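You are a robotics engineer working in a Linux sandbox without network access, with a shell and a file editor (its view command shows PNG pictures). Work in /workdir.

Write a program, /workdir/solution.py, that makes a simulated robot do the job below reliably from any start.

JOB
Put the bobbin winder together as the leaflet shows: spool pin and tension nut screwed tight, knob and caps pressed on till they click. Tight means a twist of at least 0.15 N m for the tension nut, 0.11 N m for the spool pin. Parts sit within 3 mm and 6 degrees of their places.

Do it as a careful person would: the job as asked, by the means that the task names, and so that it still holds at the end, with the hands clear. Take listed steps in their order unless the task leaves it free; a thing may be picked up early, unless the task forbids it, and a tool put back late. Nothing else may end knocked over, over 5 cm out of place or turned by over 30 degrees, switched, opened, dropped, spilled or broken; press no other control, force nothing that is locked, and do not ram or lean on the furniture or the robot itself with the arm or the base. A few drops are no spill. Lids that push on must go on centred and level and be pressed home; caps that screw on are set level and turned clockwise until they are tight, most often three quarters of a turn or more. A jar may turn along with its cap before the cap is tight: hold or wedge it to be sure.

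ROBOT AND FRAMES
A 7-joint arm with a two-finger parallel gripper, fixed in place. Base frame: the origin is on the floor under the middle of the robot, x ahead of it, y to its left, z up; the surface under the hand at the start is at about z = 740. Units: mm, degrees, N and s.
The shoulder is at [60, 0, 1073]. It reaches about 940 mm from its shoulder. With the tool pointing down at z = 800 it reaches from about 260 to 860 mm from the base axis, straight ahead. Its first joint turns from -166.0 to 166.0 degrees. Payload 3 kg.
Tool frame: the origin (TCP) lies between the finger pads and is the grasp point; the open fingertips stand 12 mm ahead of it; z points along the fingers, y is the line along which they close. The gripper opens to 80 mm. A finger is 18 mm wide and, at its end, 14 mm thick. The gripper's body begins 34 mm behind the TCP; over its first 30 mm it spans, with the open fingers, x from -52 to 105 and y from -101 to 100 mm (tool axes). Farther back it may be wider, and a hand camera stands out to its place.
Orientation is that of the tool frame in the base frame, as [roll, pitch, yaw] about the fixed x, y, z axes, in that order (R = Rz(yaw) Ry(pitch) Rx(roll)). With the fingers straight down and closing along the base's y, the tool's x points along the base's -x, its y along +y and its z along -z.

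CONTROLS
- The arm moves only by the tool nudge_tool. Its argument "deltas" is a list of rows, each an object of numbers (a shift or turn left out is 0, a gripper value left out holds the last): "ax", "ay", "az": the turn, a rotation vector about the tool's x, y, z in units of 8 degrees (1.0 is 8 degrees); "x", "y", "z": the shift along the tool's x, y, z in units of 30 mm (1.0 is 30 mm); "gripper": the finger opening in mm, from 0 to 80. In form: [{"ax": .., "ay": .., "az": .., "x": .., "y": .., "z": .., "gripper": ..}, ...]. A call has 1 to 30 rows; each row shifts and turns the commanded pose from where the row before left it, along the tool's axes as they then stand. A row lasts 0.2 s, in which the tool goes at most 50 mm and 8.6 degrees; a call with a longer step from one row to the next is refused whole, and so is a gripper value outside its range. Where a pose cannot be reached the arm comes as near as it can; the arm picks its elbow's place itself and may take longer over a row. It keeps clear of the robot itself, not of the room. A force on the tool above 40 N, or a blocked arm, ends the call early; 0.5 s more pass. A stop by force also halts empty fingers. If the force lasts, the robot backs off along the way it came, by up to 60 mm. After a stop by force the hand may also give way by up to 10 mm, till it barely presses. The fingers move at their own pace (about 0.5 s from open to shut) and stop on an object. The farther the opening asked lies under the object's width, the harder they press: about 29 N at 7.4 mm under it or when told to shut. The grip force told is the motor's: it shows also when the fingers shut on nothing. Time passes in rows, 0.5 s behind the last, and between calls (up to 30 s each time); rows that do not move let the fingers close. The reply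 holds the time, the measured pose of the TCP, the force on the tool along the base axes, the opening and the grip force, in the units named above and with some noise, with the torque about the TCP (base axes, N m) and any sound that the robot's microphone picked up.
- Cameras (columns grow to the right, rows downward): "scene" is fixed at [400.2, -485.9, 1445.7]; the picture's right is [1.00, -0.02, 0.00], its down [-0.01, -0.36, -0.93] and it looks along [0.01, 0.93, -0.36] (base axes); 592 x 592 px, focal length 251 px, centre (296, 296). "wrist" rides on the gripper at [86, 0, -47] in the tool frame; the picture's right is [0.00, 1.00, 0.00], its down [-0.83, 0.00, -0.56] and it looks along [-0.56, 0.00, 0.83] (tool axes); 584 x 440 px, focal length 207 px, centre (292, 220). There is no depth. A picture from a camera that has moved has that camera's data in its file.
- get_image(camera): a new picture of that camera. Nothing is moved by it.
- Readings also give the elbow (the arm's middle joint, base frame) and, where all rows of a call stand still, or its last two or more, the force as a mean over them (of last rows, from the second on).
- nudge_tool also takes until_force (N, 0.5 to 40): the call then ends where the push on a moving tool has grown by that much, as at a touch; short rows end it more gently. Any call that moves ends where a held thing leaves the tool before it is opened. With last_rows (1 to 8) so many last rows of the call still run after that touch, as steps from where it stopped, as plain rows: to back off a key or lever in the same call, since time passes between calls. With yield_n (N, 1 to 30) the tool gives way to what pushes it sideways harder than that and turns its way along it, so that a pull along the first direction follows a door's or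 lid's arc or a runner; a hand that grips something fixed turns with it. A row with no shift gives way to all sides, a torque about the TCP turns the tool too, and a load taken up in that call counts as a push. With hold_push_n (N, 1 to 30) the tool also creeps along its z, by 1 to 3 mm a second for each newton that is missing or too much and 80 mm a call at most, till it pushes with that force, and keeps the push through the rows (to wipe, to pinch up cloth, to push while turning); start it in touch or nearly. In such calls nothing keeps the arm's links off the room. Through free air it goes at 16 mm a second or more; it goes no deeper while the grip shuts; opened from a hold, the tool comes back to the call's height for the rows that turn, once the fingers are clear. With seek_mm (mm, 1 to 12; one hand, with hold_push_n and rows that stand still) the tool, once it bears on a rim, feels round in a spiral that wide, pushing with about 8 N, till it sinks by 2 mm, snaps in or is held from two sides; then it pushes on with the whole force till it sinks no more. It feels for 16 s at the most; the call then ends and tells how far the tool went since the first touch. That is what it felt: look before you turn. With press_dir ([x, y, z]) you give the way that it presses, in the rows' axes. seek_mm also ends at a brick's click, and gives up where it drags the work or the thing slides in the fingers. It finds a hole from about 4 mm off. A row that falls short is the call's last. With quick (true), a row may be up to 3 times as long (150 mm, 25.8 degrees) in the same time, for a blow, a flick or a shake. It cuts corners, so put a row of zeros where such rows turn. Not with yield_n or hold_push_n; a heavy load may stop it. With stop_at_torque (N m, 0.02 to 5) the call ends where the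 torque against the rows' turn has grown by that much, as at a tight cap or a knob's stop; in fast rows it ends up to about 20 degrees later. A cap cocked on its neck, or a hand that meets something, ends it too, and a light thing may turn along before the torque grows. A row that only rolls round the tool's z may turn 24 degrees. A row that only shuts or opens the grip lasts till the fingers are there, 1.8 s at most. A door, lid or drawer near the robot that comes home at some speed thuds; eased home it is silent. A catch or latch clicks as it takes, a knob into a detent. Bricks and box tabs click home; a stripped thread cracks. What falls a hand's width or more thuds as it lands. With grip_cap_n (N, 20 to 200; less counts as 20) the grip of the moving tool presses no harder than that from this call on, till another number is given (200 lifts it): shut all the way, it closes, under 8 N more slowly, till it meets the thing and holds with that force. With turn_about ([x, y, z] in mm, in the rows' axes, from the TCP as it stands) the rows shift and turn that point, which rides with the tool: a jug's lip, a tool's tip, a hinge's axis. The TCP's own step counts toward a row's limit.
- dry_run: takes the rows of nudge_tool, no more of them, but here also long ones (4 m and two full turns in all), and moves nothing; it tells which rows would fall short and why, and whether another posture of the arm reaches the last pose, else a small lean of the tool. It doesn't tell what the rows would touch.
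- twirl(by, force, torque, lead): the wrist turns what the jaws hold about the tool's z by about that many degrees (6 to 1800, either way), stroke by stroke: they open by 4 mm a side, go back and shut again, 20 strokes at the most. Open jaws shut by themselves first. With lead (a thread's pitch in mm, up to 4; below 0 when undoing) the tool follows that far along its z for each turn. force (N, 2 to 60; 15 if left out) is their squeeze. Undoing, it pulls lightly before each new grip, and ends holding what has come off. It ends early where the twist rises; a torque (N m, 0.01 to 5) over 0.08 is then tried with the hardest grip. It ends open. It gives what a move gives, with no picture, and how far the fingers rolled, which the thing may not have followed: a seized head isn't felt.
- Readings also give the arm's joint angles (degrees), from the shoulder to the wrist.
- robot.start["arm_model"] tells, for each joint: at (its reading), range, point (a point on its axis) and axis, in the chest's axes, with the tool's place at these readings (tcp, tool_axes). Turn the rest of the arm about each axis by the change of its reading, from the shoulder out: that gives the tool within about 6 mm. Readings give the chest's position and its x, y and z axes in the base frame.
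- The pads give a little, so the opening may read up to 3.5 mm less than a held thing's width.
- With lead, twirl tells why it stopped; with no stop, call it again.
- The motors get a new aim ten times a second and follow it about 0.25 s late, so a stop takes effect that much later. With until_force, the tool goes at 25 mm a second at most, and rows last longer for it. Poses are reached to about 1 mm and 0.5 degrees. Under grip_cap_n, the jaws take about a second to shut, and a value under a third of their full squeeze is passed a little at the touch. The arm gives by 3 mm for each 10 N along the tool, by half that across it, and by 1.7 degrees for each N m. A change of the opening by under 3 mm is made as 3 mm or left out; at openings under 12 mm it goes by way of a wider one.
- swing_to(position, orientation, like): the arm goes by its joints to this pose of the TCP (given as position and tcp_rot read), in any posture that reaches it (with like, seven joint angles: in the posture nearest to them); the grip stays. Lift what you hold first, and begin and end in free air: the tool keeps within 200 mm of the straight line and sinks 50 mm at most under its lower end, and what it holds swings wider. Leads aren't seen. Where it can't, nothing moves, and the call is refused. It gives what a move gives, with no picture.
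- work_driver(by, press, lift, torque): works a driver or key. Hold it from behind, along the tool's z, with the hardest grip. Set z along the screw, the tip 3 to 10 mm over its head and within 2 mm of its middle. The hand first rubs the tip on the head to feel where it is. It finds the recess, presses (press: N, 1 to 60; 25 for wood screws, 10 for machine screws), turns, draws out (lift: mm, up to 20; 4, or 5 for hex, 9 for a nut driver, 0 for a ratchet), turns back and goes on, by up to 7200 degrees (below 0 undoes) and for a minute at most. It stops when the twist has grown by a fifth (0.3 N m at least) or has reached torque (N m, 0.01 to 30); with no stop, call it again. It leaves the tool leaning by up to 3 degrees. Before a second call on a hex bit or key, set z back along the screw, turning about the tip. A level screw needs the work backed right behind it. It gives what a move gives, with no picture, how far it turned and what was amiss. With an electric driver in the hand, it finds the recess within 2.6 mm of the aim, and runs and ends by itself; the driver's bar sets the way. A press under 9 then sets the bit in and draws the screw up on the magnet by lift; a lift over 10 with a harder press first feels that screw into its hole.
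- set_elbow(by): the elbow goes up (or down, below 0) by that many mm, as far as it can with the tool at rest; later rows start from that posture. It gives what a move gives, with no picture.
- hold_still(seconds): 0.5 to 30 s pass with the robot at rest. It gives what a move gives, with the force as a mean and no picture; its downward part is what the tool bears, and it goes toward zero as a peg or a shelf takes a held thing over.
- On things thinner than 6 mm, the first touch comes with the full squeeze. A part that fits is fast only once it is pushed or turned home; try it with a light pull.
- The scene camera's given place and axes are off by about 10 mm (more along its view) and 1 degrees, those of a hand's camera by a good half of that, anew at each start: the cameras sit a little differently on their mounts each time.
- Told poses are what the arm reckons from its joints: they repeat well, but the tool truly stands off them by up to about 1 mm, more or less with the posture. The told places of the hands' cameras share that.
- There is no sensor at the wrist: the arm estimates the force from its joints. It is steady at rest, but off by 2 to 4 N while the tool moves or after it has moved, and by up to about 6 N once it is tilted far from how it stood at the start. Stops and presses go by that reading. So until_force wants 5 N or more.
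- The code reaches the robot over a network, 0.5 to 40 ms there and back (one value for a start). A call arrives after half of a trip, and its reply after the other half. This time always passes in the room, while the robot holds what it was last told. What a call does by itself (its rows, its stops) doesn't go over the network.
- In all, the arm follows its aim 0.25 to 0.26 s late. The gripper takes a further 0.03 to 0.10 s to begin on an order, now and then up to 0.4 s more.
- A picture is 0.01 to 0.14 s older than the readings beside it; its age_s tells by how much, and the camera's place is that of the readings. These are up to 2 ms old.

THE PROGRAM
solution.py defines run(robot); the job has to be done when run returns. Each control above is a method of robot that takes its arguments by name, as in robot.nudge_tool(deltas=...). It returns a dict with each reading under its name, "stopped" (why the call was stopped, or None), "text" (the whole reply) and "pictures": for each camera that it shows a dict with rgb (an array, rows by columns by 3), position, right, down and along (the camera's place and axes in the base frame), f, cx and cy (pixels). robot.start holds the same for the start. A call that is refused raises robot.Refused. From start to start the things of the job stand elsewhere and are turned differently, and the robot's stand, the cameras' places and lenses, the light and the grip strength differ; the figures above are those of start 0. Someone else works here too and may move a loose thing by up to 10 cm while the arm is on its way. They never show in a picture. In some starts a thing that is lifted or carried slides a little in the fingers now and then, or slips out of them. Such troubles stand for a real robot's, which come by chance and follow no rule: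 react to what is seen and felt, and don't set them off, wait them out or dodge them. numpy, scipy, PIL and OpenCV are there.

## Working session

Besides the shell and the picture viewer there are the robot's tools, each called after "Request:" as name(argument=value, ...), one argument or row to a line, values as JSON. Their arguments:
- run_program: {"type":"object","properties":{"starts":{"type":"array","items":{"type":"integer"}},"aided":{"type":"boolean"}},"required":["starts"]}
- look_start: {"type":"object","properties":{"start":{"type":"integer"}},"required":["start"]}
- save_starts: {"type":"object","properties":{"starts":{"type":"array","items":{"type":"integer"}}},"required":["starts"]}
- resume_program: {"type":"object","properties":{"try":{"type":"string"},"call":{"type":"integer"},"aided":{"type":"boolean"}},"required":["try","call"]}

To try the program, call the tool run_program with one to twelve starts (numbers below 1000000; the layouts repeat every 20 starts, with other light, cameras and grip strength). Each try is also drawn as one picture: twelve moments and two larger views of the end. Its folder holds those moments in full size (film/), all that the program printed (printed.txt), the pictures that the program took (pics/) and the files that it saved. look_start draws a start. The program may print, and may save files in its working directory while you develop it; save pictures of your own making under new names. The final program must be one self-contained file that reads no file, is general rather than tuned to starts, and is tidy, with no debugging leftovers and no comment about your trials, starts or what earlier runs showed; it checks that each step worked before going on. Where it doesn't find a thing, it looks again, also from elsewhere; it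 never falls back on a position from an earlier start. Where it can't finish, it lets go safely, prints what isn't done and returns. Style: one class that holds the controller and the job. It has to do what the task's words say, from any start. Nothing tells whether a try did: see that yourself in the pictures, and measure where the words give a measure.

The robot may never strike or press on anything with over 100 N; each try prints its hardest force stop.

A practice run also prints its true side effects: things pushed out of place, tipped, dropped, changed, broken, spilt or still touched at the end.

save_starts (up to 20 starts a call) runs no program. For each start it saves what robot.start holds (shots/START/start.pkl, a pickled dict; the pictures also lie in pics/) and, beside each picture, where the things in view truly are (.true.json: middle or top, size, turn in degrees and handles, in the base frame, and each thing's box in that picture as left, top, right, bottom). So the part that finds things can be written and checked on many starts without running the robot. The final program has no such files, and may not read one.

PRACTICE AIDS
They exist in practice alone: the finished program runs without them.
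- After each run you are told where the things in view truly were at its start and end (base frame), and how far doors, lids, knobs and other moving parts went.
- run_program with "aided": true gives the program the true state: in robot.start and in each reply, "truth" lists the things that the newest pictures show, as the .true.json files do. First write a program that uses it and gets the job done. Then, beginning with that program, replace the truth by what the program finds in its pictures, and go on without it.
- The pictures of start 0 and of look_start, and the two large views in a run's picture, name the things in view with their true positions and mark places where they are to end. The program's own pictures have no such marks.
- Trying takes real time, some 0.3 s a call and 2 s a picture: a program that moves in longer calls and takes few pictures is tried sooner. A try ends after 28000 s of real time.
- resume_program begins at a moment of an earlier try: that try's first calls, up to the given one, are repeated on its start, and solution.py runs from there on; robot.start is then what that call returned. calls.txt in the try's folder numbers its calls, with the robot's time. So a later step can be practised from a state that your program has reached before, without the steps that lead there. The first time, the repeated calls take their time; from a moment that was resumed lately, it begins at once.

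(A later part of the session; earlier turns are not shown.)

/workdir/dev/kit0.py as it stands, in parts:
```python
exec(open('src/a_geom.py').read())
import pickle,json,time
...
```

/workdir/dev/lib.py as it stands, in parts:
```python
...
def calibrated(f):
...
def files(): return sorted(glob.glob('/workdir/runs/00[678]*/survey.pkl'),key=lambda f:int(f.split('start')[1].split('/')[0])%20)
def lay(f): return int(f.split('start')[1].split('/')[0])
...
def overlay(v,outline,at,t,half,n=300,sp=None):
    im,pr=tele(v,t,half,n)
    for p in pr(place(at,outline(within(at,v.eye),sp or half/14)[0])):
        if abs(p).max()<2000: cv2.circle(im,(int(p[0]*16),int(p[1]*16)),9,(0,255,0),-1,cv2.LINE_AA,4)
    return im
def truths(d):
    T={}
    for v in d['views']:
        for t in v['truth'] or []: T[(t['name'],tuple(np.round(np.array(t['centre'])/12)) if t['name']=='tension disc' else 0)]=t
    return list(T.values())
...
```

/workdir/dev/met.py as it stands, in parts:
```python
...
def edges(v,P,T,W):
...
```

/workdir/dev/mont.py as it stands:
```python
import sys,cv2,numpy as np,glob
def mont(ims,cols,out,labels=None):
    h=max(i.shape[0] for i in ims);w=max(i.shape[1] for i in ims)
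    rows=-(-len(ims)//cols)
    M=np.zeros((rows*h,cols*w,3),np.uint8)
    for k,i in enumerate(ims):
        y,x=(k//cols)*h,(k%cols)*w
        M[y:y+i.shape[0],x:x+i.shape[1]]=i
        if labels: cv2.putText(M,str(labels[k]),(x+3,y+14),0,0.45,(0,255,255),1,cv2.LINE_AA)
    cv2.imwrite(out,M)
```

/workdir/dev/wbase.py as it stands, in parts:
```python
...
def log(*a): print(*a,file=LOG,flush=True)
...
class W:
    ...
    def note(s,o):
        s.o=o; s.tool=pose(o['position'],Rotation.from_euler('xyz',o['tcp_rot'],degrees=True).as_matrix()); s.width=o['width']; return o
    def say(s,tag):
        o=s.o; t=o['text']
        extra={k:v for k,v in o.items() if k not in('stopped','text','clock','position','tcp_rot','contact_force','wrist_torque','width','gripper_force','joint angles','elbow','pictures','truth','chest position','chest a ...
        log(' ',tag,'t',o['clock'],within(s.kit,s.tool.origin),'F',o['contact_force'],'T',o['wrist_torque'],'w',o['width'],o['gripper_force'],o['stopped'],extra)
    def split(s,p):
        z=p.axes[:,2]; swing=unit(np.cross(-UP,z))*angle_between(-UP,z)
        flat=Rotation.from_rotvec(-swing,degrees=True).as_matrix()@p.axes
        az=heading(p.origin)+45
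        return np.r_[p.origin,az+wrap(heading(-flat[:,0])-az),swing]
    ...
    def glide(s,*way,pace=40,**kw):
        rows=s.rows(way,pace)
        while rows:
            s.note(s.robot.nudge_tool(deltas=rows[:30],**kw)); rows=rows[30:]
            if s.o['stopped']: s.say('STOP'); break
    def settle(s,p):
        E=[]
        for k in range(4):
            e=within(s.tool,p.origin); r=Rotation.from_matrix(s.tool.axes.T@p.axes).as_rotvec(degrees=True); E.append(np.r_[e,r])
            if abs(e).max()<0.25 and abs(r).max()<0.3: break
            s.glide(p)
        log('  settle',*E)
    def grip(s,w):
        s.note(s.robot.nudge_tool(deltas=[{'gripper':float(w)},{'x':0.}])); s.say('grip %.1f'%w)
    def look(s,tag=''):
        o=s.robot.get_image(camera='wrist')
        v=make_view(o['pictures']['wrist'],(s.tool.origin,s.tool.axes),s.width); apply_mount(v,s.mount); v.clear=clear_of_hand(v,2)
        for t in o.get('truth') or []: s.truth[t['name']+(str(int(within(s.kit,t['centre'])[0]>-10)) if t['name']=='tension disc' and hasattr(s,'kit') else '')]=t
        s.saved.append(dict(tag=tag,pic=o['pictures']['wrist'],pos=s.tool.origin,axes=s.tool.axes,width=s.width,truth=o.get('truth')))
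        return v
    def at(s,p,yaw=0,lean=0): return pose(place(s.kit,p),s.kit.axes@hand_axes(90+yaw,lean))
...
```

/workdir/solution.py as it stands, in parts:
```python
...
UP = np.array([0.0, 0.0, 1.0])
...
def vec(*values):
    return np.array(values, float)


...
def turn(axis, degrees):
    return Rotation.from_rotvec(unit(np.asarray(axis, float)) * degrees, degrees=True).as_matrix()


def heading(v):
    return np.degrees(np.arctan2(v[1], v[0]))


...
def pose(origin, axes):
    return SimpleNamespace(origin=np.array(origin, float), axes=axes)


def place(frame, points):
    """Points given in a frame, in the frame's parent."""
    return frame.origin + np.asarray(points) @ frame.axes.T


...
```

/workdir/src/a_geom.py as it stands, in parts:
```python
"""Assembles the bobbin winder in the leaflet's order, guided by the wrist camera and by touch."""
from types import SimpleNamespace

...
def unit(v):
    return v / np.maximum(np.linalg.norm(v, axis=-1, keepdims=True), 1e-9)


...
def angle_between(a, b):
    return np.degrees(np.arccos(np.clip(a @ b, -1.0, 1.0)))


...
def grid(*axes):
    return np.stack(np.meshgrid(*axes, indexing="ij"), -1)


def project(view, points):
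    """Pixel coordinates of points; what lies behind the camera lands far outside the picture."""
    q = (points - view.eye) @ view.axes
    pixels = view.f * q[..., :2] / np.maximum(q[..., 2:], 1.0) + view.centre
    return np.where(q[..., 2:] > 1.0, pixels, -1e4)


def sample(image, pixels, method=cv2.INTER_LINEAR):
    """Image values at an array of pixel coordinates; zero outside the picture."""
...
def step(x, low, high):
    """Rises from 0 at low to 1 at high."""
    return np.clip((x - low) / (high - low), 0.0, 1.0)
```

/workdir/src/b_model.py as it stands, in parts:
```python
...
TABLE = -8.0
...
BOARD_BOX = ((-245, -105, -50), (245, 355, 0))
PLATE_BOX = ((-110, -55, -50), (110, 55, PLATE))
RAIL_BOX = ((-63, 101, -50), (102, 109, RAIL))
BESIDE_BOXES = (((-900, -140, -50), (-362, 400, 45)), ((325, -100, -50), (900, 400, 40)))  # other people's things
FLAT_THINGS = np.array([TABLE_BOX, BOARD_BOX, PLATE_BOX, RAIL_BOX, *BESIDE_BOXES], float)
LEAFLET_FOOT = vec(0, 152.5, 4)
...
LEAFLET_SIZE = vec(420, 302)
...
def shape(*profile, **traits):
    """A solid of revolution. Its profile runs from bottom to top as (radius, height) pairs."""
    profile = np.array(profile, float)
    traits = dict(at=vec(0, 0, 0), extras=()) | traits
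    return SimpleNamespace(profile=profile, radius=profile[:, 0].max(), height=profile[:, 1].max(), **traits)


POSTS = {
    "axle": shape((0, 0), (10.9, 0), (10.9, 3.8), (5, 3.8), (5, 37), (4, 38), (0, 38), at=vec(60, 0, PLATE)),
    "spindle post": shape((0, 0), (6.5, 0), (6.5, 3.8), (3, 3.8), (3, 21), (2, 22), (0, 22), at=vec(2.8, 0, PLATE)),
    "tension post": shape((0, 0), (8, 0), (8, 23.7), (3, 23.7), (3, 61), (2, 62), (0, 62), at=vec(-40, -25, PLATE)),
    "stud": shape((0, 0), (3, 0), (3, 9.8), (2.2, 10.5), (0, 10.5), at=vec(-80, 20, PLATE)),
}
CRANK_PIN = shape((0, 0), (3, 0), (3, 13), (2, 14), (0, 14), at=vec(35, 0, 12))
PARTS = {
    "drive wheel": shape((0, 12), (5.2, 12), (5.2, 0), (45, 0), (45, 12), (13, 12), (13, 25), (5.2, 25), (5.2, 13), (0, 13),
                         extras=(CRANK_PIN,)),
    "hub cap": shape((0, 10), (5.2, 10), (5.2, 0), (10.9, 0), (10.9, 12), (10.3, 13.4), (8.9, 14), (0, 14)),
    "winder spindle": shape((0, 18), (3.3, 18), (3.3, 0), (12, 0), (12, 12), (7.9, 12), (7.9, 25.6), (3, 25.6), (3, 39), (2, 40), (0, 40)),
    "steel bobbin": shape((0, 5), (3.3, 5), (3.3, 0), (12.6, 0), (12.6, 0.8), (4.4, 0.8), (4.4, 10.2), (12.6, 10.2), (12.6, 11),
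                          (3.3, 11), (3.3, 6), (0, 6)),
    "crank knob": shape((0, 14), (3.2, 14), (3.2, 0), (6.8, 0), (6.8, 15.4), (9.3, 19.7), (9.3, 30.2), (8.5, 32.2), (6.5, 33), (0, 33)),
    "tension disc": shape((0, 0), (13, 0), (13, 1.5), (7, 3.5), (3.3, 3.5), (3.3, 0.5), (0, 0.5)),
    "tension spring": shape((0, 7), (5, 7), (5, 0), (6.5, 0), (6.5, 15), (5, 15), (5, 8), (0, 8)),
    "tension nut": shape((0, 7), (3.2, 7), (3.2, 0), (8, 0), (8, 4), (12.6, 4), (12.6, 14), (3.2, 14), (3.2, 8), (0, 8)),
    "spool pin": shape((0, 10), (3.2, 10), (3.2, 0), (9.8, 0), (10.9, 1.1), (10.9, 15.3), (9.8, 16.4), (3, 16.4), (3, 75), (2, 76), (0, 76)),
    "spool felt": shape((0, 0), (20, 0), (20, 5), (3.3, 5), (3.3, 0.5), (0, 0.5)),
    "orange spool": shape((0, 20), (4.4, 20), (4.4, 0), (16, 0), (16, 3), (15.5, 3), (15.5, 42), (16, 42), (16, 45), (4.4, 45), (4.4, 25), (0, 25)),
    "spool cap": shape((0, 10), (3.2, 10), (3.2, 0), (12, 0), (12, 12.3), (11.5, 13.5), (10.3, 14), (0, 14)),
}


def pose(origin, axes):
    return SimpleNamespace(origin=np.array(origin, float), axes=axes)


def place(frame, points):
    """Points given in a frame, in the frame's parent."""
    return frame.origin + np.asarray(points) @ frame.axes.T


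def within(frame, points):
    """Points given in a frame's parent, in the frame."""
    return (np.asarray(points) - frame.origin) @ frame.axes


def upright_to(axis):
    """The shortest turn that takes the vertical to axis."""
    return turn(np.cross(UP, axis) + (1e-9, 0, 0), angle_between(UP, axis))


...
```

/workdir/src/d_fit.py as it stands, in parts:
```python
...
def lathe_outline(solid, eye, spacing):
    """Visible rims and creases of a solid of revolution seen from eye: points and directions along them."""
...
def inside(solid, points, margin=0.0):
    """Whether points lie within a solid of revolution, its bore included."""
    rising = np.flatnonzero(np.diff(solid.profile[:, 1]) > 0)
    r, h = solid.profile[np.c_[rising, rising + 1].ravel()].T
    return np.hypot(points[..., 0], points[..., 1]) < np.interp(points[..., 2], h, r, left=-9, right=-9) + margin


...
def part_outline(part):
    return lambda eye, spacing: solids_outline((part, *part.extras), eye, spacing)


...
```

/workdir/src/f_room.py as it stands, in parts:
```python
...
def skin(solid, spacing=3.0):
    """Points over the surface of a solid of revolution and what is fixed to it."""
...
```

```bash
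cd /workdir
cat > dev/exp.py <<'EOF'
def run(robot):
    w=W.__new__(W); w.robot=robot; w.saved=[]; w.truth={}
    w.note(robot.hold_still(seconds=0.5))
    w.kit=pose((420.73,484.63,748.22),turn(UP,-45.05)); w.mount=vec(2.73,-50.06,-96.93,-0.01,-0.45,0.09)
    def tr():
        w.look(); return [w.truth[n]['yaw'] for n in('spool pin','winder base') if n in w.truth]
    def N(rows,**k): return w.note(robot.nudge_tool(deltas=rows,**k))
    log(tr())
    w.note(robot.twirl(by=1080,force=25,torque=0.07,lead=1.0)); w.say('twirl'); log(tr())
    w.grip(36)
    w.glide(pose(w.tool.origin+UP*70,w.tool.axes))
    g=w.at((-80,20,36.5),115,-47); b=pose(place(g,(0,0,-45)),g.axes)
    w.glide(pose(b.origin+UP*70,b.axes),b); w.settle(b); w.look(); w.glide(g,pace=8); w.say('at'); w.grip(0); log(tr())
    for k in range(1,21):
        w.glide(w.at((-80,20,36.5),115-4*k,-47))
        o=w.o
        log(round(heading(w.tool.axes[:,1]),1),o['wrist_torque'],round(np.array(o['wrist_torque'])@w.tool.axes[:,2],2),o['contact_force'],o['width'],tr(),[l for l in o['text'].split('\n') if 'sound' in l or 'hear' in l])
    w.grip(36); w.glide(pose(place(w.tool,(0,0,-45)),w.tool.axes))
EOF
cat src/*.py dev/wbase.py dev/exp.py > solution.py
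```

```text
(no output)
```

Request:
resume_program(
  try="009_start45",
  call=268,
  aided=true,
)

```text
start 45: the program ran to its end; ended at 672 s after 57 calls; force stops 0; side effects: none; picture: runs/013_start45/film.png
truly, at the start (base frame, mm): drive wheel middle [615.0, 410.0, 761.0], turned -45.0 degrees; winder spindle middle [401.0, 384.0, 768.0], turned 71.0 degrees; steel bobbin middle [482.0, 289.0, 753.0], turned 30.0 degrees; tension disc middle [467.0, 587.0, 760.0], turned -45.0 degrees; tension disc middle [506.0, 548.0, 760.0], turned -45.0 degrees; tension spring middle [404.0, 654.0, 755.0], turned -51.0 degrees; spool felt middle [548.0, 504.0, 760.0], turned -45.0 degrees; orange spool middle [299.0, 629.0, 770.0], turned 39.0 degrees; hub cap middle [437.0, 322.0, 755.0], turned -41.0 degrees; crank knob middle [285.0, 575.0, 757.0], turned 16.0 degrees; tension nut middle [234.0, 545.0, 755.0], turned 168.0 degrees; spool pin middle [361.0, 658.0, 786.0], turned 135.0 degrees; spool cap middle [317.0, 713.0, 755.0], turned -45.0 degrees; winder base middle [421.0, 484.0, 789.0], turned -45.0 degrees; work board middle [509.0, 573.0, 749.0], turned -45.0 degrees
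truly, at the end (base frame, mm): drive wheel middle [463.0, 441.0, 785.0], turned -44.0 degrees; winder spindle middle [421.0, 481.0, 792.0], turned -28.0 degrees; steel bobbin middle [422.0, 482.0, 803.0], turned -61.0 degrees; tension disc middle [374.0, 493.0, 794.0], turned -64.0 degrees; tension disc middle [373.0, 493.0, 797.0], turned -34.0 degrees; spool felt middle [548.0, 504.0, 760.0], turned -45.0 degrees; orange spool middle [299.0, 628.0, 770.0], turned 39.0 degrees; hub cap middle [463.0, 441.0, 806.0], turned -117.0 degrees; crank knob middle [285.0, 576.0, 757.0], turned 67.0 degrees; tension nut middle [373.0, 493.0, 821.0], turned 150.0 degrees; spool pin middle [376.0, 553.0, 806.0], turned 155.0 degrees; winder base middle [419.0, 483.0, 789.0], turned -44.0 degrees; work board middle [509.0, 572.0, 749.0], turned -45.0 degrees; winder leaflet middle [597.0, 660.0, 881.0], turned -45.0 degrees; thread wax middle [161.0, 774.0, 750.0], turned 135.0 degrees; green spool middle [206.0, 818.0, 762.0], turned 135.0 degrees
```

```bash
cd /workdir && cut -c1-260 runs/013*/log.txt
```

```text
[172.0, -45.0]
  twirl t 634.9 [-79.64  18.98  70.48] F [2.2, -3.1, -1.7] T [0.43, 0.28, 0.02] w 12.8 0.0 the twist at the wrist rose to the torque asked for {'mean force': [2.24, -3.11, -1.75], 'stops so far': '1, the hardest at 40 N', 'fingers rolled': 1.0, 'strokes': 2}
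[169.0, -45.0]
  grip 36.0 t 636.1 [-79.64  18.98  70.58] F [2.1, -3.1, -1.7] T [0.43, 0.29, 0.02] w 35.9 0.1 None {'mean force': [2.18, -3.12, -1.74], 'stops so far': '1, the hardest at 40 N'}
  settle [-0.27  0.47 -0.16  0.01 -0.   -0.1 ] [-0.35  0.47 -0.09  0.01  0.1  -0.1 ] [ 0.38 -0.1   0.98  0.01 -0.   -0.1 ] [ 0.4  -0.32 -0.61  0.01 -0.   -0.1 ]
  at t 648.1 [-79.85  20.18  36.88] F [1.3, -2.5, 0.0] T [0.23, 0.29, 0.14] w 35.9 0.0 None {'stops so far': '1, the hardest at 40 N'}
  grip 0.0 t 649.2 [-79.64  20.11  36.68] F [1.1, -3.7, -0.2] T [0.19, 0.25, 0.09] w 21.1 26.0 None {'mean force': [1.03, -3.28, 0.06], 'stops so far': '1, the hardest at 40 N'}
[168.0, -45.0]
-113.8 [0.16, -0.07, 0.37] -0.12 [-0.2, -6.7, -0.9] 21.1 [166.0, -45.0] []
-118.2 [0.17, 0.0, 0.44] -0.19 [0.8, -7.3, 3.1] 21.1 [162.0, -45.0] []
-121.8 [0.04, -0.09, 0.29] -0.14 [-0.8, -8.3, 3.5] 21.1 [159.0, -45.0] []
-126.1 [-0.01, -0.04, 0.31] -0.2 [4.4, -10.4, 3.0] 21.1 [157.0, -45.0] []
-130.1 [0.1, 0.17, 0.12] -0.11 [4.8, -8.8, 2.9] 21.1 [154.0, -45.0] []
-134.0 [0.14, 0.08, 0.38] -0.23 [4.7, -9.5, 2.0] 20.9 [154.0, -45.0] []
-138.2 [0.15, 0.22, 0.08] -0.1 [5.4, -4.1, 0.1] 20.9 [154.0, -45.0] []
-141.6 [0.19, 0.06, 0.17] -0.06 [5.6, -1.2, -1.8] 20.9 [154.0, -45.0] []
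-146.1 [0.05, 0.16, 0.15] -0.18 [3.4, 4.4, -1.8] 20.9 [154.0, -45.0] []
-150.0 [0.16, 0.04, 0.36] -0.21 [-3.0, 2.5, -0.6] 21.1 [154.0, -45.0] []
-153.9 [-0.05, -0.01, 0.18] -0.13 [-3.8, 2.9, -0.7] 21.3 [154.0, -45.0] []
-158.6 [0.01, 0.11, 0.32] -0.29 [-6.7, -1.7, 1.3] 21.3 [154.0, -45.0] []
-161.9 [-0.06, 0.19, 0.16] -0.25 [-5.8, -3.0, 1.9] 21.3 [154.0, -45.0] []
-166.2 [0.04, 0.27, -0.13] -0.1 [-1.5, -6.2, 1.7] 21.3 [154.0, -45.0] []
-170.0 [-0.02, 0.35, -0.09] -0.19 [-0.8, -7.9, 1.7] 21.1 [154.0, -45.0] []
-174.2 [-0.03, 0.26, -0.07] -0.14 [1.0, -8.4, 0.1] 20.9 [154.0, -45.0] []
-177.9 [-0.1, 0.21, -0.07] -0.11 [3.4, -9.7, -1.1] 20.9 [154.0, -45.0] []
178.1 [0.02, 0.11, 0.07] -0.13 [6.2, -1.3, -1.9] 20.9 [154.0, -45.0] []
174.0 [0.19, 0.14, 0.04] -0.14 [4.8, 2.6, -0.5] 20.9 [155.0, -44.0] []
174.0 [0.19, 0.16, 0.05] -0.16 [5.1, 2.1, -0.6] 20.9 [155.0, -44.0] []
  grip 36.0 t 671.1 [-80.7   17.92  36.58] F [2.3, -2.7, -0.5] T [0.18, 0.16, -0.14] w 35.9 0.0 None {'mean force': [2.45, -2.54, -0.56], 'stops so far': '1, the hardest at 40 N'}
```

```bash
cd /workdir
cat >> dev/lib.py <<'EOF'
def load(f):
    d,V,kit,m=calibrated(f); return d,V,pickle.load(open(f[:-4]+'_kit.pkl','rb'))
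EOF
cat > dev/col.py <<'EOF'
from lib import *
rng=np.random.default_rng(0)
S={}
for f in files():
    d,V,k=load(f); V=[v for v in V if v.tag=='survey']
    def col(P):
        out=[]
        for v in V:
            if np.linalg.norm((v.eye-P.mean(0))[:2])>200 and len(P)<300: continue
            px=project(v,P); ok=sample(v.clear,px,cv2.INTER_NEAREST)>0
            out.append(sample(cv2.GaussianBlur(v.rgb,(0,0),.7),px)[ok])
        return np.log(np.concatenate(out)+4)
    wood=col(place(k,grid(np.r_[-235:-125:6,125:235:6],np.r_[-95:30:6],[0]).reshape(-1,3)))
    w=np.median(wood,0)
    C={'wood':wood,'mat':col(place(k,grid(np.r_[-235:235:6],np.r_[-155:-120:4],[-8]).reshape(-1,3))),'table':col(place(k,grid(np.r_[-345:-295:3],np.r_[-150:100:6],[-8]).reshape(-1,3))),
       'plate':col(place(k,grid(np.r_[-95:95:5],np.r_[-45:45:5],[20]).reshape(-1,3)))}
    for t in truths(d):
        if t['name'] in PARTS and (t['tilt']<5 or t['name']=='spool pin'):
            P=PARTS[t['name']]; q=rng.uniform(-1,1,(3000,3))*[P.radius,P.radius,P.height/2]+[0,0,P.height/2]
            q=q[inside(P,q,-1.5)&((np.hypot(*q.T[:2])>6)|(P.radius<11))][:150]
            if t['tilt']>5: q=np.array([[0,0,38.]])
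            C[t['name']]=col(np.array(t['centre'])+q-[0,0,P.height/2])
    print(lay(f),np.exp(w).round(),np.exp(np.median(C['table'],0)).round(),end='; ')
    for n,c in C.items():
        c=c-w; S.setdefault(n,[]).append(np.c_[c[:,0]-c[:,1],c[:,1]-c[:,2],c.mean(1)])
print()
im=np.full((4*260,4*400,3),255,np.uint8)
for i,(n,c) in enumerate(S.items()):
    med=np.array([np.median(x,0) for x in c]); a=np.concatenate(c)
    print('%15s'%n,*[np.percentile(a[:,j],[10,50,90]) for j in range(3)],'sd of medians',med.std(0))
EOF
python3 dev/col.py
```

```text
20 [134. 114.  89.] [143. 135. 124.]; 60 [145. 119.  86.] [154. 142. 122.]; 41 [129. 107.  79.] [136. 126. 111.]; 22 [140. 116.  83.] [149. 139. 118.]; 43 [143. 115.  83.] [152. 138. 119.]; 44 [138. 119.  89.] [136. 132. 120.]; 45 [139. 109.  77.] [132. 117.  98.]; 46 [118.  98.  73.] [127. 118. 105.]; 47 [170. 144. 110.] [175. 165. 152.]; 48 [162. 137. 101.] [171. 159. 142.]; 49 [129. 105.  78.] [125. 114. 102.]; 50 [139. 117.  88.] [143. 136. 122.]; 51 [157. 130.  94.] [162. 149. 128.]; 52 [153. 126.  88.] [153. 141. 118.]; 53 [134. 111.  84.] [132. 123. 111.]; 54 [132. 111.  80.] [132. 125. 108.]; 55 [137. 117.  87.] [138. 131. 118.]; 56 [128. 108.  78.] [129. 120. 103.]; 57 [148. 127.  96.] [149. 143. 128.]; 58 [185. 150. 108.] [168. 151. 131.]; 39 [145. 123.  92.] [153. 147. 132.]; 
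           wood [-0.04 -0.    0.05] [-0.08  0.    0.07] [-0.55 -0.    0.23] sd of medians [0.   0.01 0.  ]
            mat [-0.39 -0.37 -0.31] [-0.25 -0.23 -0.21] [-0.54 -0.37 -0.17] sd of medians [0.01 0.01 0.04]
          table [-0.12 -0.11 -0.09] [-0.19 -0.18 -0.16] [0.03 0.16 0.23] sd of medians [0.01 0.01 0.04]
          plate [-0.83 -0.72 -0.45] [-0.31 -0.29 -0.25] [-0.73 -0.47 -0.21] sd of medians [0.02 0.01 0.03]
    drive wheel [-0.14 -0.12 -0.1 ] [-0.21 -0.2  -0.15] [-0.04  0.34  0.44] sd of medians [0.01 0.01 0.05]
 winder spindle [-0.14  0.04  0.23] [-0.31  0.04  1.14] [-2.04 -1.3  -0.72] sd of medians [0.04 0.11 0.08]
   steel bobbin [-0.18 -0.14 -0.09] [-0.31 -0.24 -0.16] [-0.55 -0.11  0.58] sd of medians [0.02 0.03 0.13]
   tension disc [-0.13 -0.11 -0.09] [-0.23 -0.19 -0.16] [-0.27 -0.13  0.02] sd of medians [0.01 0.01 0.05]
 tension spring [-0.16 -0.1  -0.03] [-0.3  -0.22 -0.11] [-0.97 -0.38  0.1 ] sd of medians [0.01 0.02 0.11]
     spool felt [0.65 0.72 0.77] [-0.35 -0.33 -0.3 ] [-0.6  -0.5  -0.42] sd of medians [0.01 0.01 0.05]
        hub cap [-0.19 -0.16 -0.12] [-0.36 -0.33 -0.24] [-1.32 -0.93 -0.53] sd of medians [0.01 0.01 0.08]
     crank knob [0.52 0.8  0.94] [-0.26 -0.14  0.08] [-1.18 -0.67 -0.34] sd of medians [0.02 0.03 0.05]
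    tension nut [0.12 0.16 0.23] [0.73 0.96 1.19] [-1.12 -0.85 -0.57] sd of medians [0.01 0.04 0.08]
      spool pin [-0.13 -0.09  0.02] [-0.25 -0.19 -0.01] [-0.57 -0.35 -0.06] sd of medians [0.03 0.04 0.23]
      spool cap [-0.16 -0.14 -0.12] [-0.29 -0.27 -0.23] [-0.    0.35  0.45] sd of medians [0.01 0.01 0.05]
   orange spool [-0.15  0.05  0.71] [-0.27 -0.17  0.72] [-0.99 -0.14  0.39] sd of medians [0.3  0.26 0.31]
```

```bash
cd /workdir && python3 - <<'EOF'
s=open('src/b_model.py').read()
old=s[s.index('PARTS = {'):s.index('def pose(')]
new='''PARTS = {
    "drive wheel": shape((0, 12), (5.2, 12), (5.2, 0), (45, 0), (45, 12), (13, 12), (13, 25), (5.2, 25), (5.2, 13), (0, 13),
                         extras=(CRANK_PIN,), colour="white", rests=(0, 165)),
    "spool felt": shape((0, 2), (3.3, 2), (3.3, 0), (20, 0), (20, 5), (3.3, 5), (3.3, 2.5), (0, 2.5),
                        colour="red", rests=(0,), reversible=True),
    "orange spool": shape((0, 20), (4.4, 20), (4.4, 0), (16, 0), (16, 3), (15.5, 3), (15.5, 42), (16, 42), (16, 45),
                          (4.4, 45), (4.4, 25), (0, 25), colour="orange", rests=(0, 90), reversible=True),
    "crank knob": shape((0, 14), (3.2, 14), (3.2, 0), (6.8, 0), (6.8, 15.4), (9.3, 19.7), (9.3, 30.2), (8.5, 32.2),
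                        (6.5, 33), (0, 33), colour="red", rests=(0, 83, 180)),
    "winder spindle": shape((0, 18), (3.3, 18), (3.3, 0), (12, 0), (12, 12), (7.9, 12), (7.9, 25.6), (3, 25.6), (3, 39),
                            (2, 40), (0, 40), colour="brass or black", rests=(0, 90, 107)),
    "tension nut": shape((0, 7), (3.2, 7), (3.2, 0), (8, 0), (8, 4), (12.6, 4), (12.6, 14), (3.2, 14), (3.2, 8), (0, 8),
                         colour="brass", rests=(0, 90, 180)),
    "hub cap": shape((0, 10), (5.2, 10), (5.2, 0), (10.9, 0), (10.9, 12), (10.3, 13.4), (8.9, 14), (0, 14),
                     colour="black", rests=(0, 90, 180)),
    "spool cap": shape((0, 10), (3.2, 10), (3.2, 0), (12, 0), (12, 12.3), (11.5, 13.5), (10.3, 14), (0, 14),
                       colour="white", rests=(0, 90, 180)),
    "spool pin": shape((0, 10), (3.2, 10), (3.2, 0), (9.8, 0), (10.9, 1.1), (10.9, 15.3), (9.8, 16.4), (3, 16.4), (3, 75),
                       (2, 76), (0, 76), colour="grey", rests=(0, 98)),
    "steel bobbin": shape((0, 5), (3.3, 5), (3.3, 0), (12.6, 0), (12.6, 0.8), (4.4, 0.8), (4.4, 10.2), (12.6, 10.2),
                          (12.6, 11), (3.3, 11), (3.3, 6), (0, 6), colour="grey", rests=(0, 90), reversible=True),
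    "tension disc": shape((0, 0), (13, 0), (13, 1.5), (7, 3.5), (3.3, 3.5), (3.3, 0.5), (0, 0.5),
                          colour="grey", rests=(0,), reversible=True),
    "tension spring": shape((0, 7), (5, 7), (5, 0), (6.5, 0), (6.5, 15), (5, 15), (5, 8), (0, 8),
                            colour="grey", rests=(0, 90), reversible=True),
}


'''
s=s.replace(old,new).replace("traits = dict(at=vec(0, 0, 0), extras=()) | traits","traits = dict(at=vec(0, 0, 0), extras=(), reversible=False) | traits")
open('src/b_model.py','w').write(s)
s=open('src/a_geom.py').read()
s=s.replace("from types import","from functools import cache\nfrom types import")
open('src/a_geom.py','w').write(s)
EOF
cat > src/g_find.py <<'EOF'


# ---------------------------------------------------------------------------- finding parts

SEARCH_AREA = (np.arange(-340, 310, 2.0), np.arange(-176, 200, 2.0))


def wood_colour(views, kit):
    """The board's colour as this camera shows it in this light (logarithms of red, green, blue)."""
    points = place(kit, grid(np.r_[-235:-125:6, 125:235:6], np.r_[-95:30:6], [0]).reshape(-1, 3))
    seen = [sample(view.rgb, pixels)[sample(view.clear, pixels, cv2.INTER_NEAREST) > 0]
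            for view in views for pixels in [project(view, points)]]
    return np.median(np.log(np.concatenate(seen) + 4), 0)


def describe(view, wood):
    """Adds to a view how well each pixel shows each colour, and the direction of its edges as a doubled angle."""
    smooth = cv2.GaussianBlur(view.rgb, (0, 0), 0.7)
    red, green, blue = np.moveaxis(np.log(smooth + 4) - wood, -1, 0).astype(np.float32)
    warm, yellow, light = red - green, green - blue, (red + green + blue) / 3
    grey = step(warm, -0.32, -0.23) * step(warm, 0.1, 0.02) * step(yellow, -0.06, -0.14)
    brass = step(yellow, 0.2, 0.45) * step(warm, 0.5, 0.35)
    black = step(warm, -0.34, -0.26) * step(yellow, -0.1, -0.18) * step(light, -0.3, -0.6) * step(warm, 0.2, 0.1)
    view.colours = {"grey": grey, "white": grey * step(light, -0.6, -0.1), "black": black, "brass": brass,
                    "brass or black": np.maximum(brass, black),
                    "red": step(warm, 0.2, 0.45) * step(yellow, 0.35, 0.15),
                    "orange": step(warm, 0.3, 0.5) * step(yellow, 0.2, 0.4)}
    log = np.log(smooth + 20)
    dx, dy = cv2.Sobel(log, -1, 1, 0, scale=1 / 8), cv2.Sobel(log, -1, 0, 1, scale=1 / 8)
    doubled = np.dstack([(dx * dx - dy * dy).sum(-1), (2 * dx * dy).sum(-1)])
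    view.edges = doubled / ((dx * dx + dy * dy).sum(-1, keepdims=True) + 0.07 ** 2)
    view.open = view.clear.astype(np.float32)


def cover(view, points):
    """Takes what a known thing covers out of the search."""
    pixels = project(view, points)
    if pixels.min() > -2000 and pixels.max() < 2000:
        cv2.fillConvexPoly(view.open, cv2.convexHull(np.round(pixels).astype(np.int32)), 0)


def ground(points):
    """Height of the table, board, plate or rail under points in the kit frame."""
    height = np.full(points.shape[:-1], TABLE)
    for low, high in (BOARD_BOX, PLATE_BOX, RAIL_BOX):
        x, y = points[..., 0], points[..., 1]
        height[(x > low[0]) & (x < high[0]) & (y > low[1]) & (y < high[1])] = high[2]
    return height


@cache
def appearance(name, count=48):
    """A part's outline about its middle for every 4 degrees between its axis and the line of sight:
    points, directions, lengths; and points that fill it."""
    part = PARTS[name]
    middle, points, tangents, lengths = UP * part.height / 2, [], [], []
    for angle in np.arange(2, 180, 4):
        outline, along = lathe_outline(part, middle + turn((0, 1, 0), angle) @ UP * 180, 0.8)
        chosen = np.linspace(0, len(outline) - 1, count).astype(int)
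        points.append(outline[chosen] - middle)
        tangents.append(along[chosen])
        lengths.append(len(outline))
    cloud = np.random.default_rng(0).uniform(-1, 1, (4000, 3)) * (part.radius, part.radius, part.height / 2)
    filling = cloud[inside(part, cloud + middle, -1)][:count // 2]
    return np.float32(points), np.float32(tangents), np.array(lengths) / np.median(lengths), np.float32(filling)


def likeness(name, middles, axes, views, reach=290):
    """How well the views show a part at each of many middles and axes (about 0 to 1)."""
    points, tangents, lengths, filling = appearance(name)
    edge, colour, weight = np.zeros((3, len(middles)))
    for view in views:
        distance = np.linalg.norm(view.eye - middles, axis=1)
        i = np.flatnonzero((distance < reach) & (sample(view.clear, project(view, middles), cv2.INTER_NEAREST) > 0))
        if len(i) == 0:
            continue
        sight = (view.eye - middles[i]) / distance[i, None]
        slant = np.clip(np.degrees(np.arccos(np.clip((sight * axes[i]).sum(1), -1, 1))) // 4, 0, 44).astype(int)
        across = unit(np.cross(axes[i], sight + 1e-6))
        frames = np.float32(np.stack([np.cross(across, axes[i]), across, axes[i]], 1) @ view.axes)
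        origins = np.float32((middles[i] - view.eye) @ view.axes)[:, None]
        at, along, within_part = points[slant] @ frames + origins, tangents[slant] @ frames, filling @ frames + origins
        rays = at[..., :2] / at[..., 2:]
        pixels = rays * np.float32(view.f) + np.float32(view.centre)
        dx, dy = np.moveaxis(along[..., :2] - rays * along[..., 2:], -1, 0)
        cosine, sine = np.moveaxis(sample(view.edges, pixels), -1, 0)
        aligned = (cosine * (dy * dy - dx * dx) - sine * 2 * dx * dy) / (dx * dx + dy * dy + 1e-9)
        shown = sample(view.open, pixels, cv2.INTER_NEAREST)
        filled = within_part[..., :2] / within_part[..., 2:] * np.float32(view.f) + np.float32(view.centre)
        share = (shown.mean(1) + 0.1) * (150 / distance[i]) ** 2
        edge[i] += (((aligned - 0.25) * shown).mean(1) / (shown.mean(1) + 0.1) * lengths[slant] + 0.25) * share
        colour[i] += sample(view.colours[PARTS[name].colour] * view.open, filled).mean(1) * share
        weight[i] += share
    return np.maximum(edge, 0) * np.sqrt(colour / (weight + 0.05)) / (weight + 0.05)


def resting_axes(part):
    """Directions that a part's axis may have: standing, leaning on an edge, or fallen over."""
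    spread = 48 if part.height > 60 else 20
    rings = [(tilt, 1 if tilt % 180 == 0 else spread) for tilt in part.rests] + [(17, 6), (33, 10)]
    return np.array([turn(UP, 360 * k / count) @ turn((0, 1, 0), tilt) @ UP for tilt, count in rings for k in range(count)])


def lowered(part, spots, axis):
    """Middles of a part with that axis, lowered onto the ground at spots (all in the kit frame)."""
    rims = part.profile[part.profile[:, 0] > 2]
    rims = rims[cv2.convexHull(np.float32(rims), returnPoints=False).ravel()]
    angles = np.radians(np.arange(0, 360, 45))
    frame = turn(UP, heading(axis)) @ turn((0, 1, 0), angle_between(UP, axis))
    hull = np.array([(r * np.cos(a), r * np.sin(a), h - part.height / 2) for r, h in rims for a in angles]) @ frame.T
    return np.c_[spots[:, :2], (ground(spots[:, None] * (1, 1, 0) + hull) - hull[:, 2]).max(1)]


def likely_spots(name, views, kit, count):
    """The spots of the search area where the views best agree on a part's colour and on edges."""
    part, spots = PARTS[name], grid(*SEARCH_AREA, [0.0]).reshape(-1, 3)
    spots = spots[(spots[:, 1] < LEAFLET_FOOT[1]) | (abs(spots[:, 0]) > LEAFLET_SIZE[0] / 2)]
    points = place(kit, spots + UP * (ground(spots) + min(part.radius, part.height * 0.7))[:, None])
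    total, weight = np.zeros((2, len(spots)))
    for view in views:
        pixels, blur = project(view, points), 0.5 * part.radius
        busy = cv2.GaussianBlur(np.linalg.norm(view.edges, axis=-1) * view.open, (0, 0), blur + 4)
        coloured = cv2.GaussianBlur(view.colours[part.colour] * view.open, (0, 0), blur)
        share = sample(view.clear, pixels, cv2.INTER_NEAREST) * (150 / np.linalg.norm(points - view.eye, axis=1)) ** 4
        total += sample(np.sqrt(coloured * np.minimum(busy, 0.15)), pixels) * share
        weight += share
    return spots[np.argsort(-total / (weight + 0.01))[:count]]


def polish(name, middle, axis, views):
    """Climbs from a rough middle and axis to the best likeness nearby."""
    dice, part = np.random.default_rng(0), PARTS[name]
    for spread in (2.0, 1.4, 1.0, 0.6):
        middles = middle + dice.normal(0, spread, (200, 3)) * (1, 1, 0.6)
        axes = unit(axis + dice.normal(0, spread / max(part.height / 2, part.radius), (200, 3)))
        middles[0], axes[0] = middle, axis
        scores = likeness(name, middles, axes, views)
        middle, axis = middles[scores.argmax()], axes[scores.argmax()]
    return scores.max(), middle, axis


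def search_part(name, views, kit, spots):
    """The pose at or about one of the spots in which the views best show a part, and its likeness."""
    part, guesses = PARTS[name], []
    for axis in resting_axes(part):
        middles = place(kit, lowered(part, spots, axis))
        axis = kit.axes @ axis
        scores = likeness(name, middles, np.tile(axis, (len(spots), 1)), views)
        guesses.append((scores.max(), middles[scores.argmax()], axis))
    guesses.sort(key=lambda guess: -guess[0])
    score, middle, axis = max((polish(name, middle, axis, views) for _, middle, axis in guesses[:5]), key=lambda g: g[0])
    return pose(middle - axis * part.height / 2, upright_to(axis)), score
EOF
cat > dev/det.py <<'EOF'
from lib import *
def detect(V,k):
    wood=wood_colour(V,k)
    for v in V:
        describe(v,wood)
        for p in POSTS.values(): cover(v,place(k,skin(p)))
    out=[]
    for n in list(PARTS):
      for rep in range(2 if n=='tension disc' else 1):
        t=time.time()
        p,s=search_part(n,V,k,likely_spots(n,V,k,1500 if PARTS[n].colour in('grey','white') else 500))
        for v in V: cover(v,place(p,skin(PARTS[n])))
        out.append((n,p,s,time.time()-t))
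    return out
if __name__=='__main__':
  F=files(); F=[f for f in F if lay(f) in map(int,sys.argv[1:])] or F
  for f in F:
    d,V,k=load(f); V=[v for v in V if v.tag=='survey']; T=truths(d); s=''; t0=time.time()
    R=detect(V,k); pickle.dump(R,open(f[:-4]+'_det.pkl','wb'))
    for n,p,sc,dt in R:
        c=place(p,(0,0,PARTS[n].height/2)); t=min([t for t in T if t['name']==n],key=lambda t:np.linalg.norm(t['centre']-c))
        e=np.linalg.norm(t['centre']-c); tl=angle_between(UP,p.axes[:,2])
        s+=' %s %.2f'%(n.split()[-1][:4],sc)+(' [E%.0f t%.0f/%d]'%(e,tl,t['tilt']) if e>3 or abs(tl-t['tilt'])>12 else '')
    print(lay(f),s,'%.0fs'%(time.time()-t0),flush=True)
EOF
python3 dev/det.py 41 45 58
```

```text
41  whee 0.71 felt 0.68 spoo 0.51 knob 0.65 spin 0.62 nut 0.53 cap 0.57 [E2 t174/0] cap 0.95 [E1 t179/0] pin 0.42 [E279 t34/98] bobb 0.59 disc 0.28 [E250 t42/0] disc 0.24 [E276 t31/0] spri 0.60 [E248 t93/0] 20s
45  whee 0.18 [E512 t158/0] felt 0.70 spoo 0.40 knob 0.62 spin 0.55 nut 0.58 cap 0.68 [E1 t178/0] cap 0.87 [E295 t94/0] pin 0.39 [E488 t21/0] bobb 0.42 [E309 t93/0] disc 0.40 [E199 t45/0] disc 0.26 [E199 t43/0] spri 0.61 [E287 t95/0] 20s
58  whee 0.73 felt 0.70 spoo 0.47 knob 0.68 spin 0.62 nut 0.61 cap 0.57 [E282 t89/26] cap 0.87 [E391 t93/37] pin 0.40 [E312 t32/0] bobb 0.66 disc 0.41 [E248 t17/0] disc 0.20 [E276 t29/0] spri 0.61 [E158 t93/0] 19s
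```

```bash
cd /workdir && cat > dev/show.py <<'EOF'
from lib import *
F=[f for f in files() if lay(f) in map(int,sys.argv[1:])]
ims=[];L=[]
for f in F:
    d,V,k=load(f); V=[v for v in V if v.tag=='survey']
    for n,p,s,dt in pickle.load(open(f[:-4]+'_det.pkl','rb')):
        c=place(p,(0,0,PARTS[n].height/2))
        v=min([v for v in V if sample(v.clear,project(v,c[None]),0)[0]>0] or V,key=lambda v:np.linalg.norm(v.eye-c))
        ims.append(overlay(v,part_outline(PARTS[n]),p,c,max(PARTS[n].height/2,PARTS[n].radius)+12,130,4)); L.append('%s %d,%d'%(n.split()[-1][:4],*within(k,c)[:2]))
mont(ims,13,'v/a.png',L)
EOF
python3 dev/show.py 41 45 58
```

```text
(no output)
```

View /workdir/v/a.png

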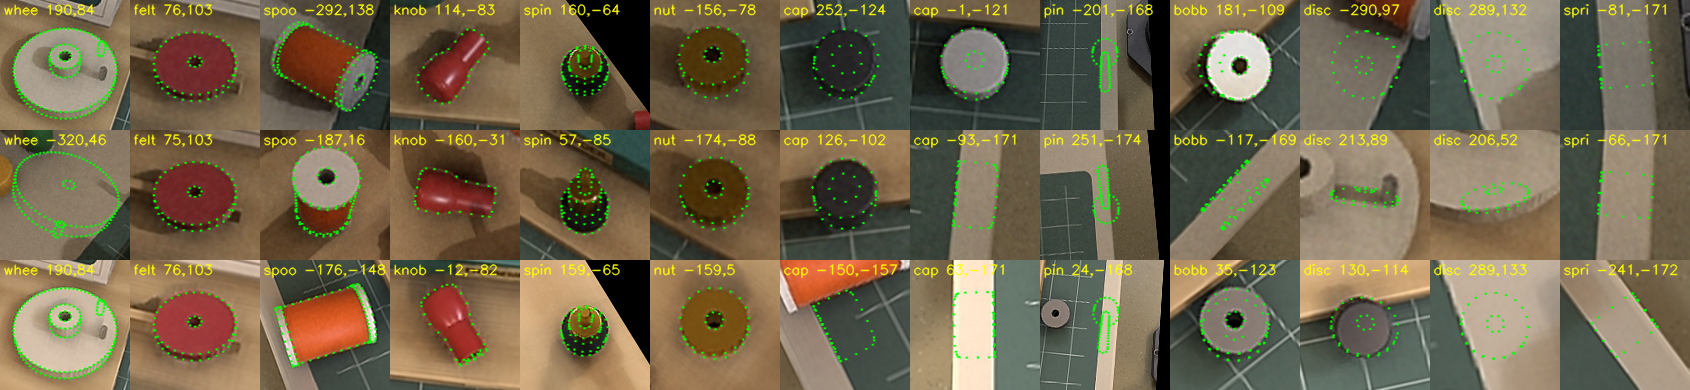

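```bash
cd /workdir && python3 - <<'EOF'
s=open('src/g_find.py').read()
s=s.replace('''def describe(view, wood):
    """Adds to a view how well each pixel shows each colour, and the direction of its edges as a doubled angle."""
''','''def over_mat(view, kit):
    """Mask of the pixels that have the board or the mat behind them, and not the pale table or the leaflet."""
    rows, columns = view.rgb.shape[:2]
    pixels = grid(np.arange(rows), np.arange(columns))[..., ::-1]
    rays = np.dstack([(pixels - view.centre) / view.f, np.ones((rows, columns))]) @ view.axes.T @ kit.axes
    eye = within(kit, view.eye)
    hits = eye + rays * (TABLE - eye[2]) / np.minimum(rays[..., 2:], -1e-3)
    return ((hits[..., :2] > MAT[0]) & (hits[..., :2] < MAT[1])).all(-1)


def describe(view, kit, wood):
    """Adds to a view how well each pixel shows each colour, and the direction of its edges as a doubled angle."""
''')
s=s.replace('''    brass = step(''','''    telling = np.where(over_mat(view, kit), 1, 0.12).astype(np.float32)
    brass = step(''')
s=s.replace('''{"grey": grey, "white": grey * step(light, -0.6, -0.1), "black"''','''{"grey": grey * telling, "white": grey * telling * step(light, -0.6, -0.1), "black"''')
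s=s.replace('''        chosen = np.linspace(0, len(outline) - 1, count).astype(int)
''','''        length = np.cumsum(np.linalg.norm(np.cross(unit(along), sight), axis=1))
        chosen = np.searchsorted(length, (np.arange(count) + 0.5) / count * length[-1])
''').replace("        outline, along = lathe_outline(part, middle + turn((0, 1, 0), angle) @ UP * 180, 0.8)\n","        sight = turn((0, 1, 0), angle) @ UP\n        outline, along = lathe_outline(part, middle + sight * 180, 0.8)\n").replace("lengths.append(len(outline))","lengths.append(length[-1])")
s=s.replace('''sample(view.colours[PARTS[name].colour] * view.open, filled).mean(1) * share''','''(sample(view.colours[PARTS[name].colour], filled) * sample(view.open, filled)).mean(1) * share''')
open('src/g_find.py','w').write(s)
s=open('src/b_model.py').read()
s=s.replace("BESIDE_BOXES =","MAT = ((-277, -161), (277, 168))\nBESIDE_BOXES =",1).replace("rests=(0, 90, 180)","rests=(0, 90)").replace("rests=(0, 83, 180)","rests=(0, 83)").replace("rests=(0, 165)","rests=(0,)")
open('src/b_model.py','w').write(s)
EOF
sed -i 's/describe(v,wood)/describe(v,k,wood)/' dev/det.py
(python3 dev/det.py 20 60 41 22 43 44 45 46 47 48 > /tmp/d1 &  python3 dev/det.py 49 50 51 52 53 54 55 56 57 58 39 > /tmp/d2; wait); cat /tmp/d1 /tmp/d2
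```

```text
20  whee 0.75 felt 0.73 spoo 0.40 knob 0.66 spin 0.60 nut 0.67 cap 0.44 cap 0.83 pin 0.52 bobb 0.55 disc 0.52 disc 0.54 spri 0.47 22s
60  whee 0.77 felt 0.73 spoo 0.50 knob 0.68 spin 0.63 nut 0.65 cap 0.52 cap 0.82 pin 0.57 bobb 0.55 disc 0.57 disc 0.58 spri 0.44 20s
41  whee 0.77 felt 0.70 spoo 0.52 knob 0.67 spin 0.63 nut 0.59 cap 0.54 cap 0.81 pin 0.44 bobb 0.64 disc 0.57 disc 0.54 spri 0.38 18s
22  whee 0.75 felt 0.67 spoo 0.49 knob 0.62 spin 0.55 nut 0.61 cap 0.75 cap 0.71 pin 0.51 bobb 0.58 disc 0.51 disc 0.52 spri 0.39 21s
43  whee 0.77 felt 0.72 spoo 0.37 knob 0.65 spin 0.59 nut 0.59 cap 0.52 cap 0.77 pin 0.48 bobb 0.68 disc 0.58 disc 0.55 spri 0.43 18s
44  whee 0.78 felt 0.71 spoo 0.32 knob 0.66 spin 0.63 nut 0.65 cap 0.79 cap 0.70 pin 0.44 bobb 0.59 [E2 t12/0] disc 0.60 disc 0.58 spri 0.33 [E4 t75/0] 16s
45  whee 0.75 felt 0.70 spoo 0.43 knob 0.64 spin 0.54 nut 0.65 cap 0.64 cap 0.63 pin 0.39 bobb 0.57 disc 0.54 disc 0.53 spri 0.34 17s
46  whee 0.74 felt 0.69 spoo 0.47 knob 0.69 spin 0.56 nut 0.60 cap 0.73 cap 0.67 pin 0.57 bobb 0.69 disc 0.56 disc 0.56 spri 0.33 18s
47  whee 0.75 felt 0.71 spoo 0.37 knob 0.72 spin 0.63 nut 0.61 cap 0.67 cap 0.78 pin 0.43 bobb 0.69 disc 0.59 disc 0.56 spri 0.38 20s
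48  whee 0.78 felt 0.69 spoo 0.51 knob 0.68 spin 0.60 nut 0.63 cap 0.74 cap 0.80 pin 0.42 bobb 0.55 disc 0.59 disc 0.58 spri 0.38 20s
49  whee 0.76 felt 0.70 spoo 0.45 knob 0.71 spin 0.61 nut 0.62 cap 0.69 cap 0.77 pin 0.51 bobb 0.66 disc 0.56 disc 0.55 spri 0.49 21s
50  whee 0.74 felt 0.67 spoo 0.37 knob 0.61 spin 0.58 nut 0.61 cap 0.45 [E1 t13/0] cap 0.77 pin 0.56 bobb 0.72 [E1 t13/0] disc 0.55 disc 0.55 spri 0.33 20s
51  whee 0.76 felt 0.70 spoo 0.49 knob 0.65 spin 0.61 nut 0.61 cap 0.58 cap 0.72 pin 0.52 bobb 0.61 disc 0.59 disc 0.54 spri 0.34 19s
52  whee 0.74 felt 0.70 spoo 0.34 knob 0.65 spin 0.57 nut 0.64 cap 0.47 cap 0.65 pin 0.46 bobb 0.53 disc 0.54 disc 0.52 spri 0.46 19s
53  whee 0.74 felt 0.67 spoo 0.39 [E4 t1/0] knob 0.70 spin 0.57 nut 0.63 cap 0.53 cap 0.70 pin 0.44 bobb 0.69 disc 0.53 disc 0.50 spri 0.33 20s
54  whee 0.75 felt 0.69 spoo 0.43 knob 0.62 spin 0.59 nut 0.62 cap 0.51 cap 0.71 pin 0.50 bobb 0.70 disc 0.52 disc 0.50 spri 0.33 19s
55  whee 0.76 felt 0.71 spoo 0.43 knob 0.67 spin 0.63 nut 0.62 cap 0.54 cap 0.76 pin 0.42 bobb 0.68 disc 0.60 disc 0.59 spri 0.30 18s
56  whee 0.76 felt 0.69 spoo 0.48 knob 0.67 spin 0.57 nut 0.66 cap 0.57 cap 0.78 pin 0.51 bobb 0.57 disc 0.59 disc 0.57 spri 0.34 22s
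57  whee 0.76 felt 0.71 spoo 0.36 knob 0.66 spin 0.63 nut 0.63 cap 0.59 cap 0.68 pin 0.46 bobb 0.68 disc 0.61 disc 0.61 spri 0.38 20s
58  whee 0.79 felt 0.72 spoo 0.50 knob 0.70 spin 0.65 nut 0.68 cap 0.46 cap 0.78 pin 0.45 bobb 0.72 disc 0.59 disc 0.58 spri 0.44 19s
39  whee 0.76 felt 0.69 spoo 0.35 knob 0.61 spin 0.56 nut 0.59 cap 0.70 cap 0.67 pin 0.42 bobb 0.75 disc 0.54 disc 0.52 spri 0.32 20s
```

```bash
cd /workdir
cat > dev/show.py <<'EOF'
from lib import *
ims=[];L=[]
D=[(f,load(f),pickle.load(open(f[:-4]+'_det.pkl','rb'))) for f in files()[1:]]
for name in sys.argv[1:]:
  for f,(d,V,k),R in D:
    V=[v for v in V if v.tag=='survey']
    for n,p,s,dt in R:
        if name not in n or (name=='knob' and p.axes[2,2]>.9): continue
        c=place(p,(0,0,PARTS[n].height/2))
        v=min([v for v in V if sample(v.clear,project(v,c[None]),0)[0]>0] or V,key=lambda v:np.linalg.norm(v.eye-c))
        ims.append(overlay(v,part_outline(PARTS[n]),p,c,max(PARTS[n].height/2,PARTS[n].radius)+12,160,4)); L.append('%d t%d %d,%d'%(lay(f)%20,angle_between(UP,p.axes[:,2]),*within(k,c)[:2]))
mont(ims,10,'v/a.png',L)
EOF
python3 dev/show.py "spool pin" spring knob
```

```text
(no output)
```

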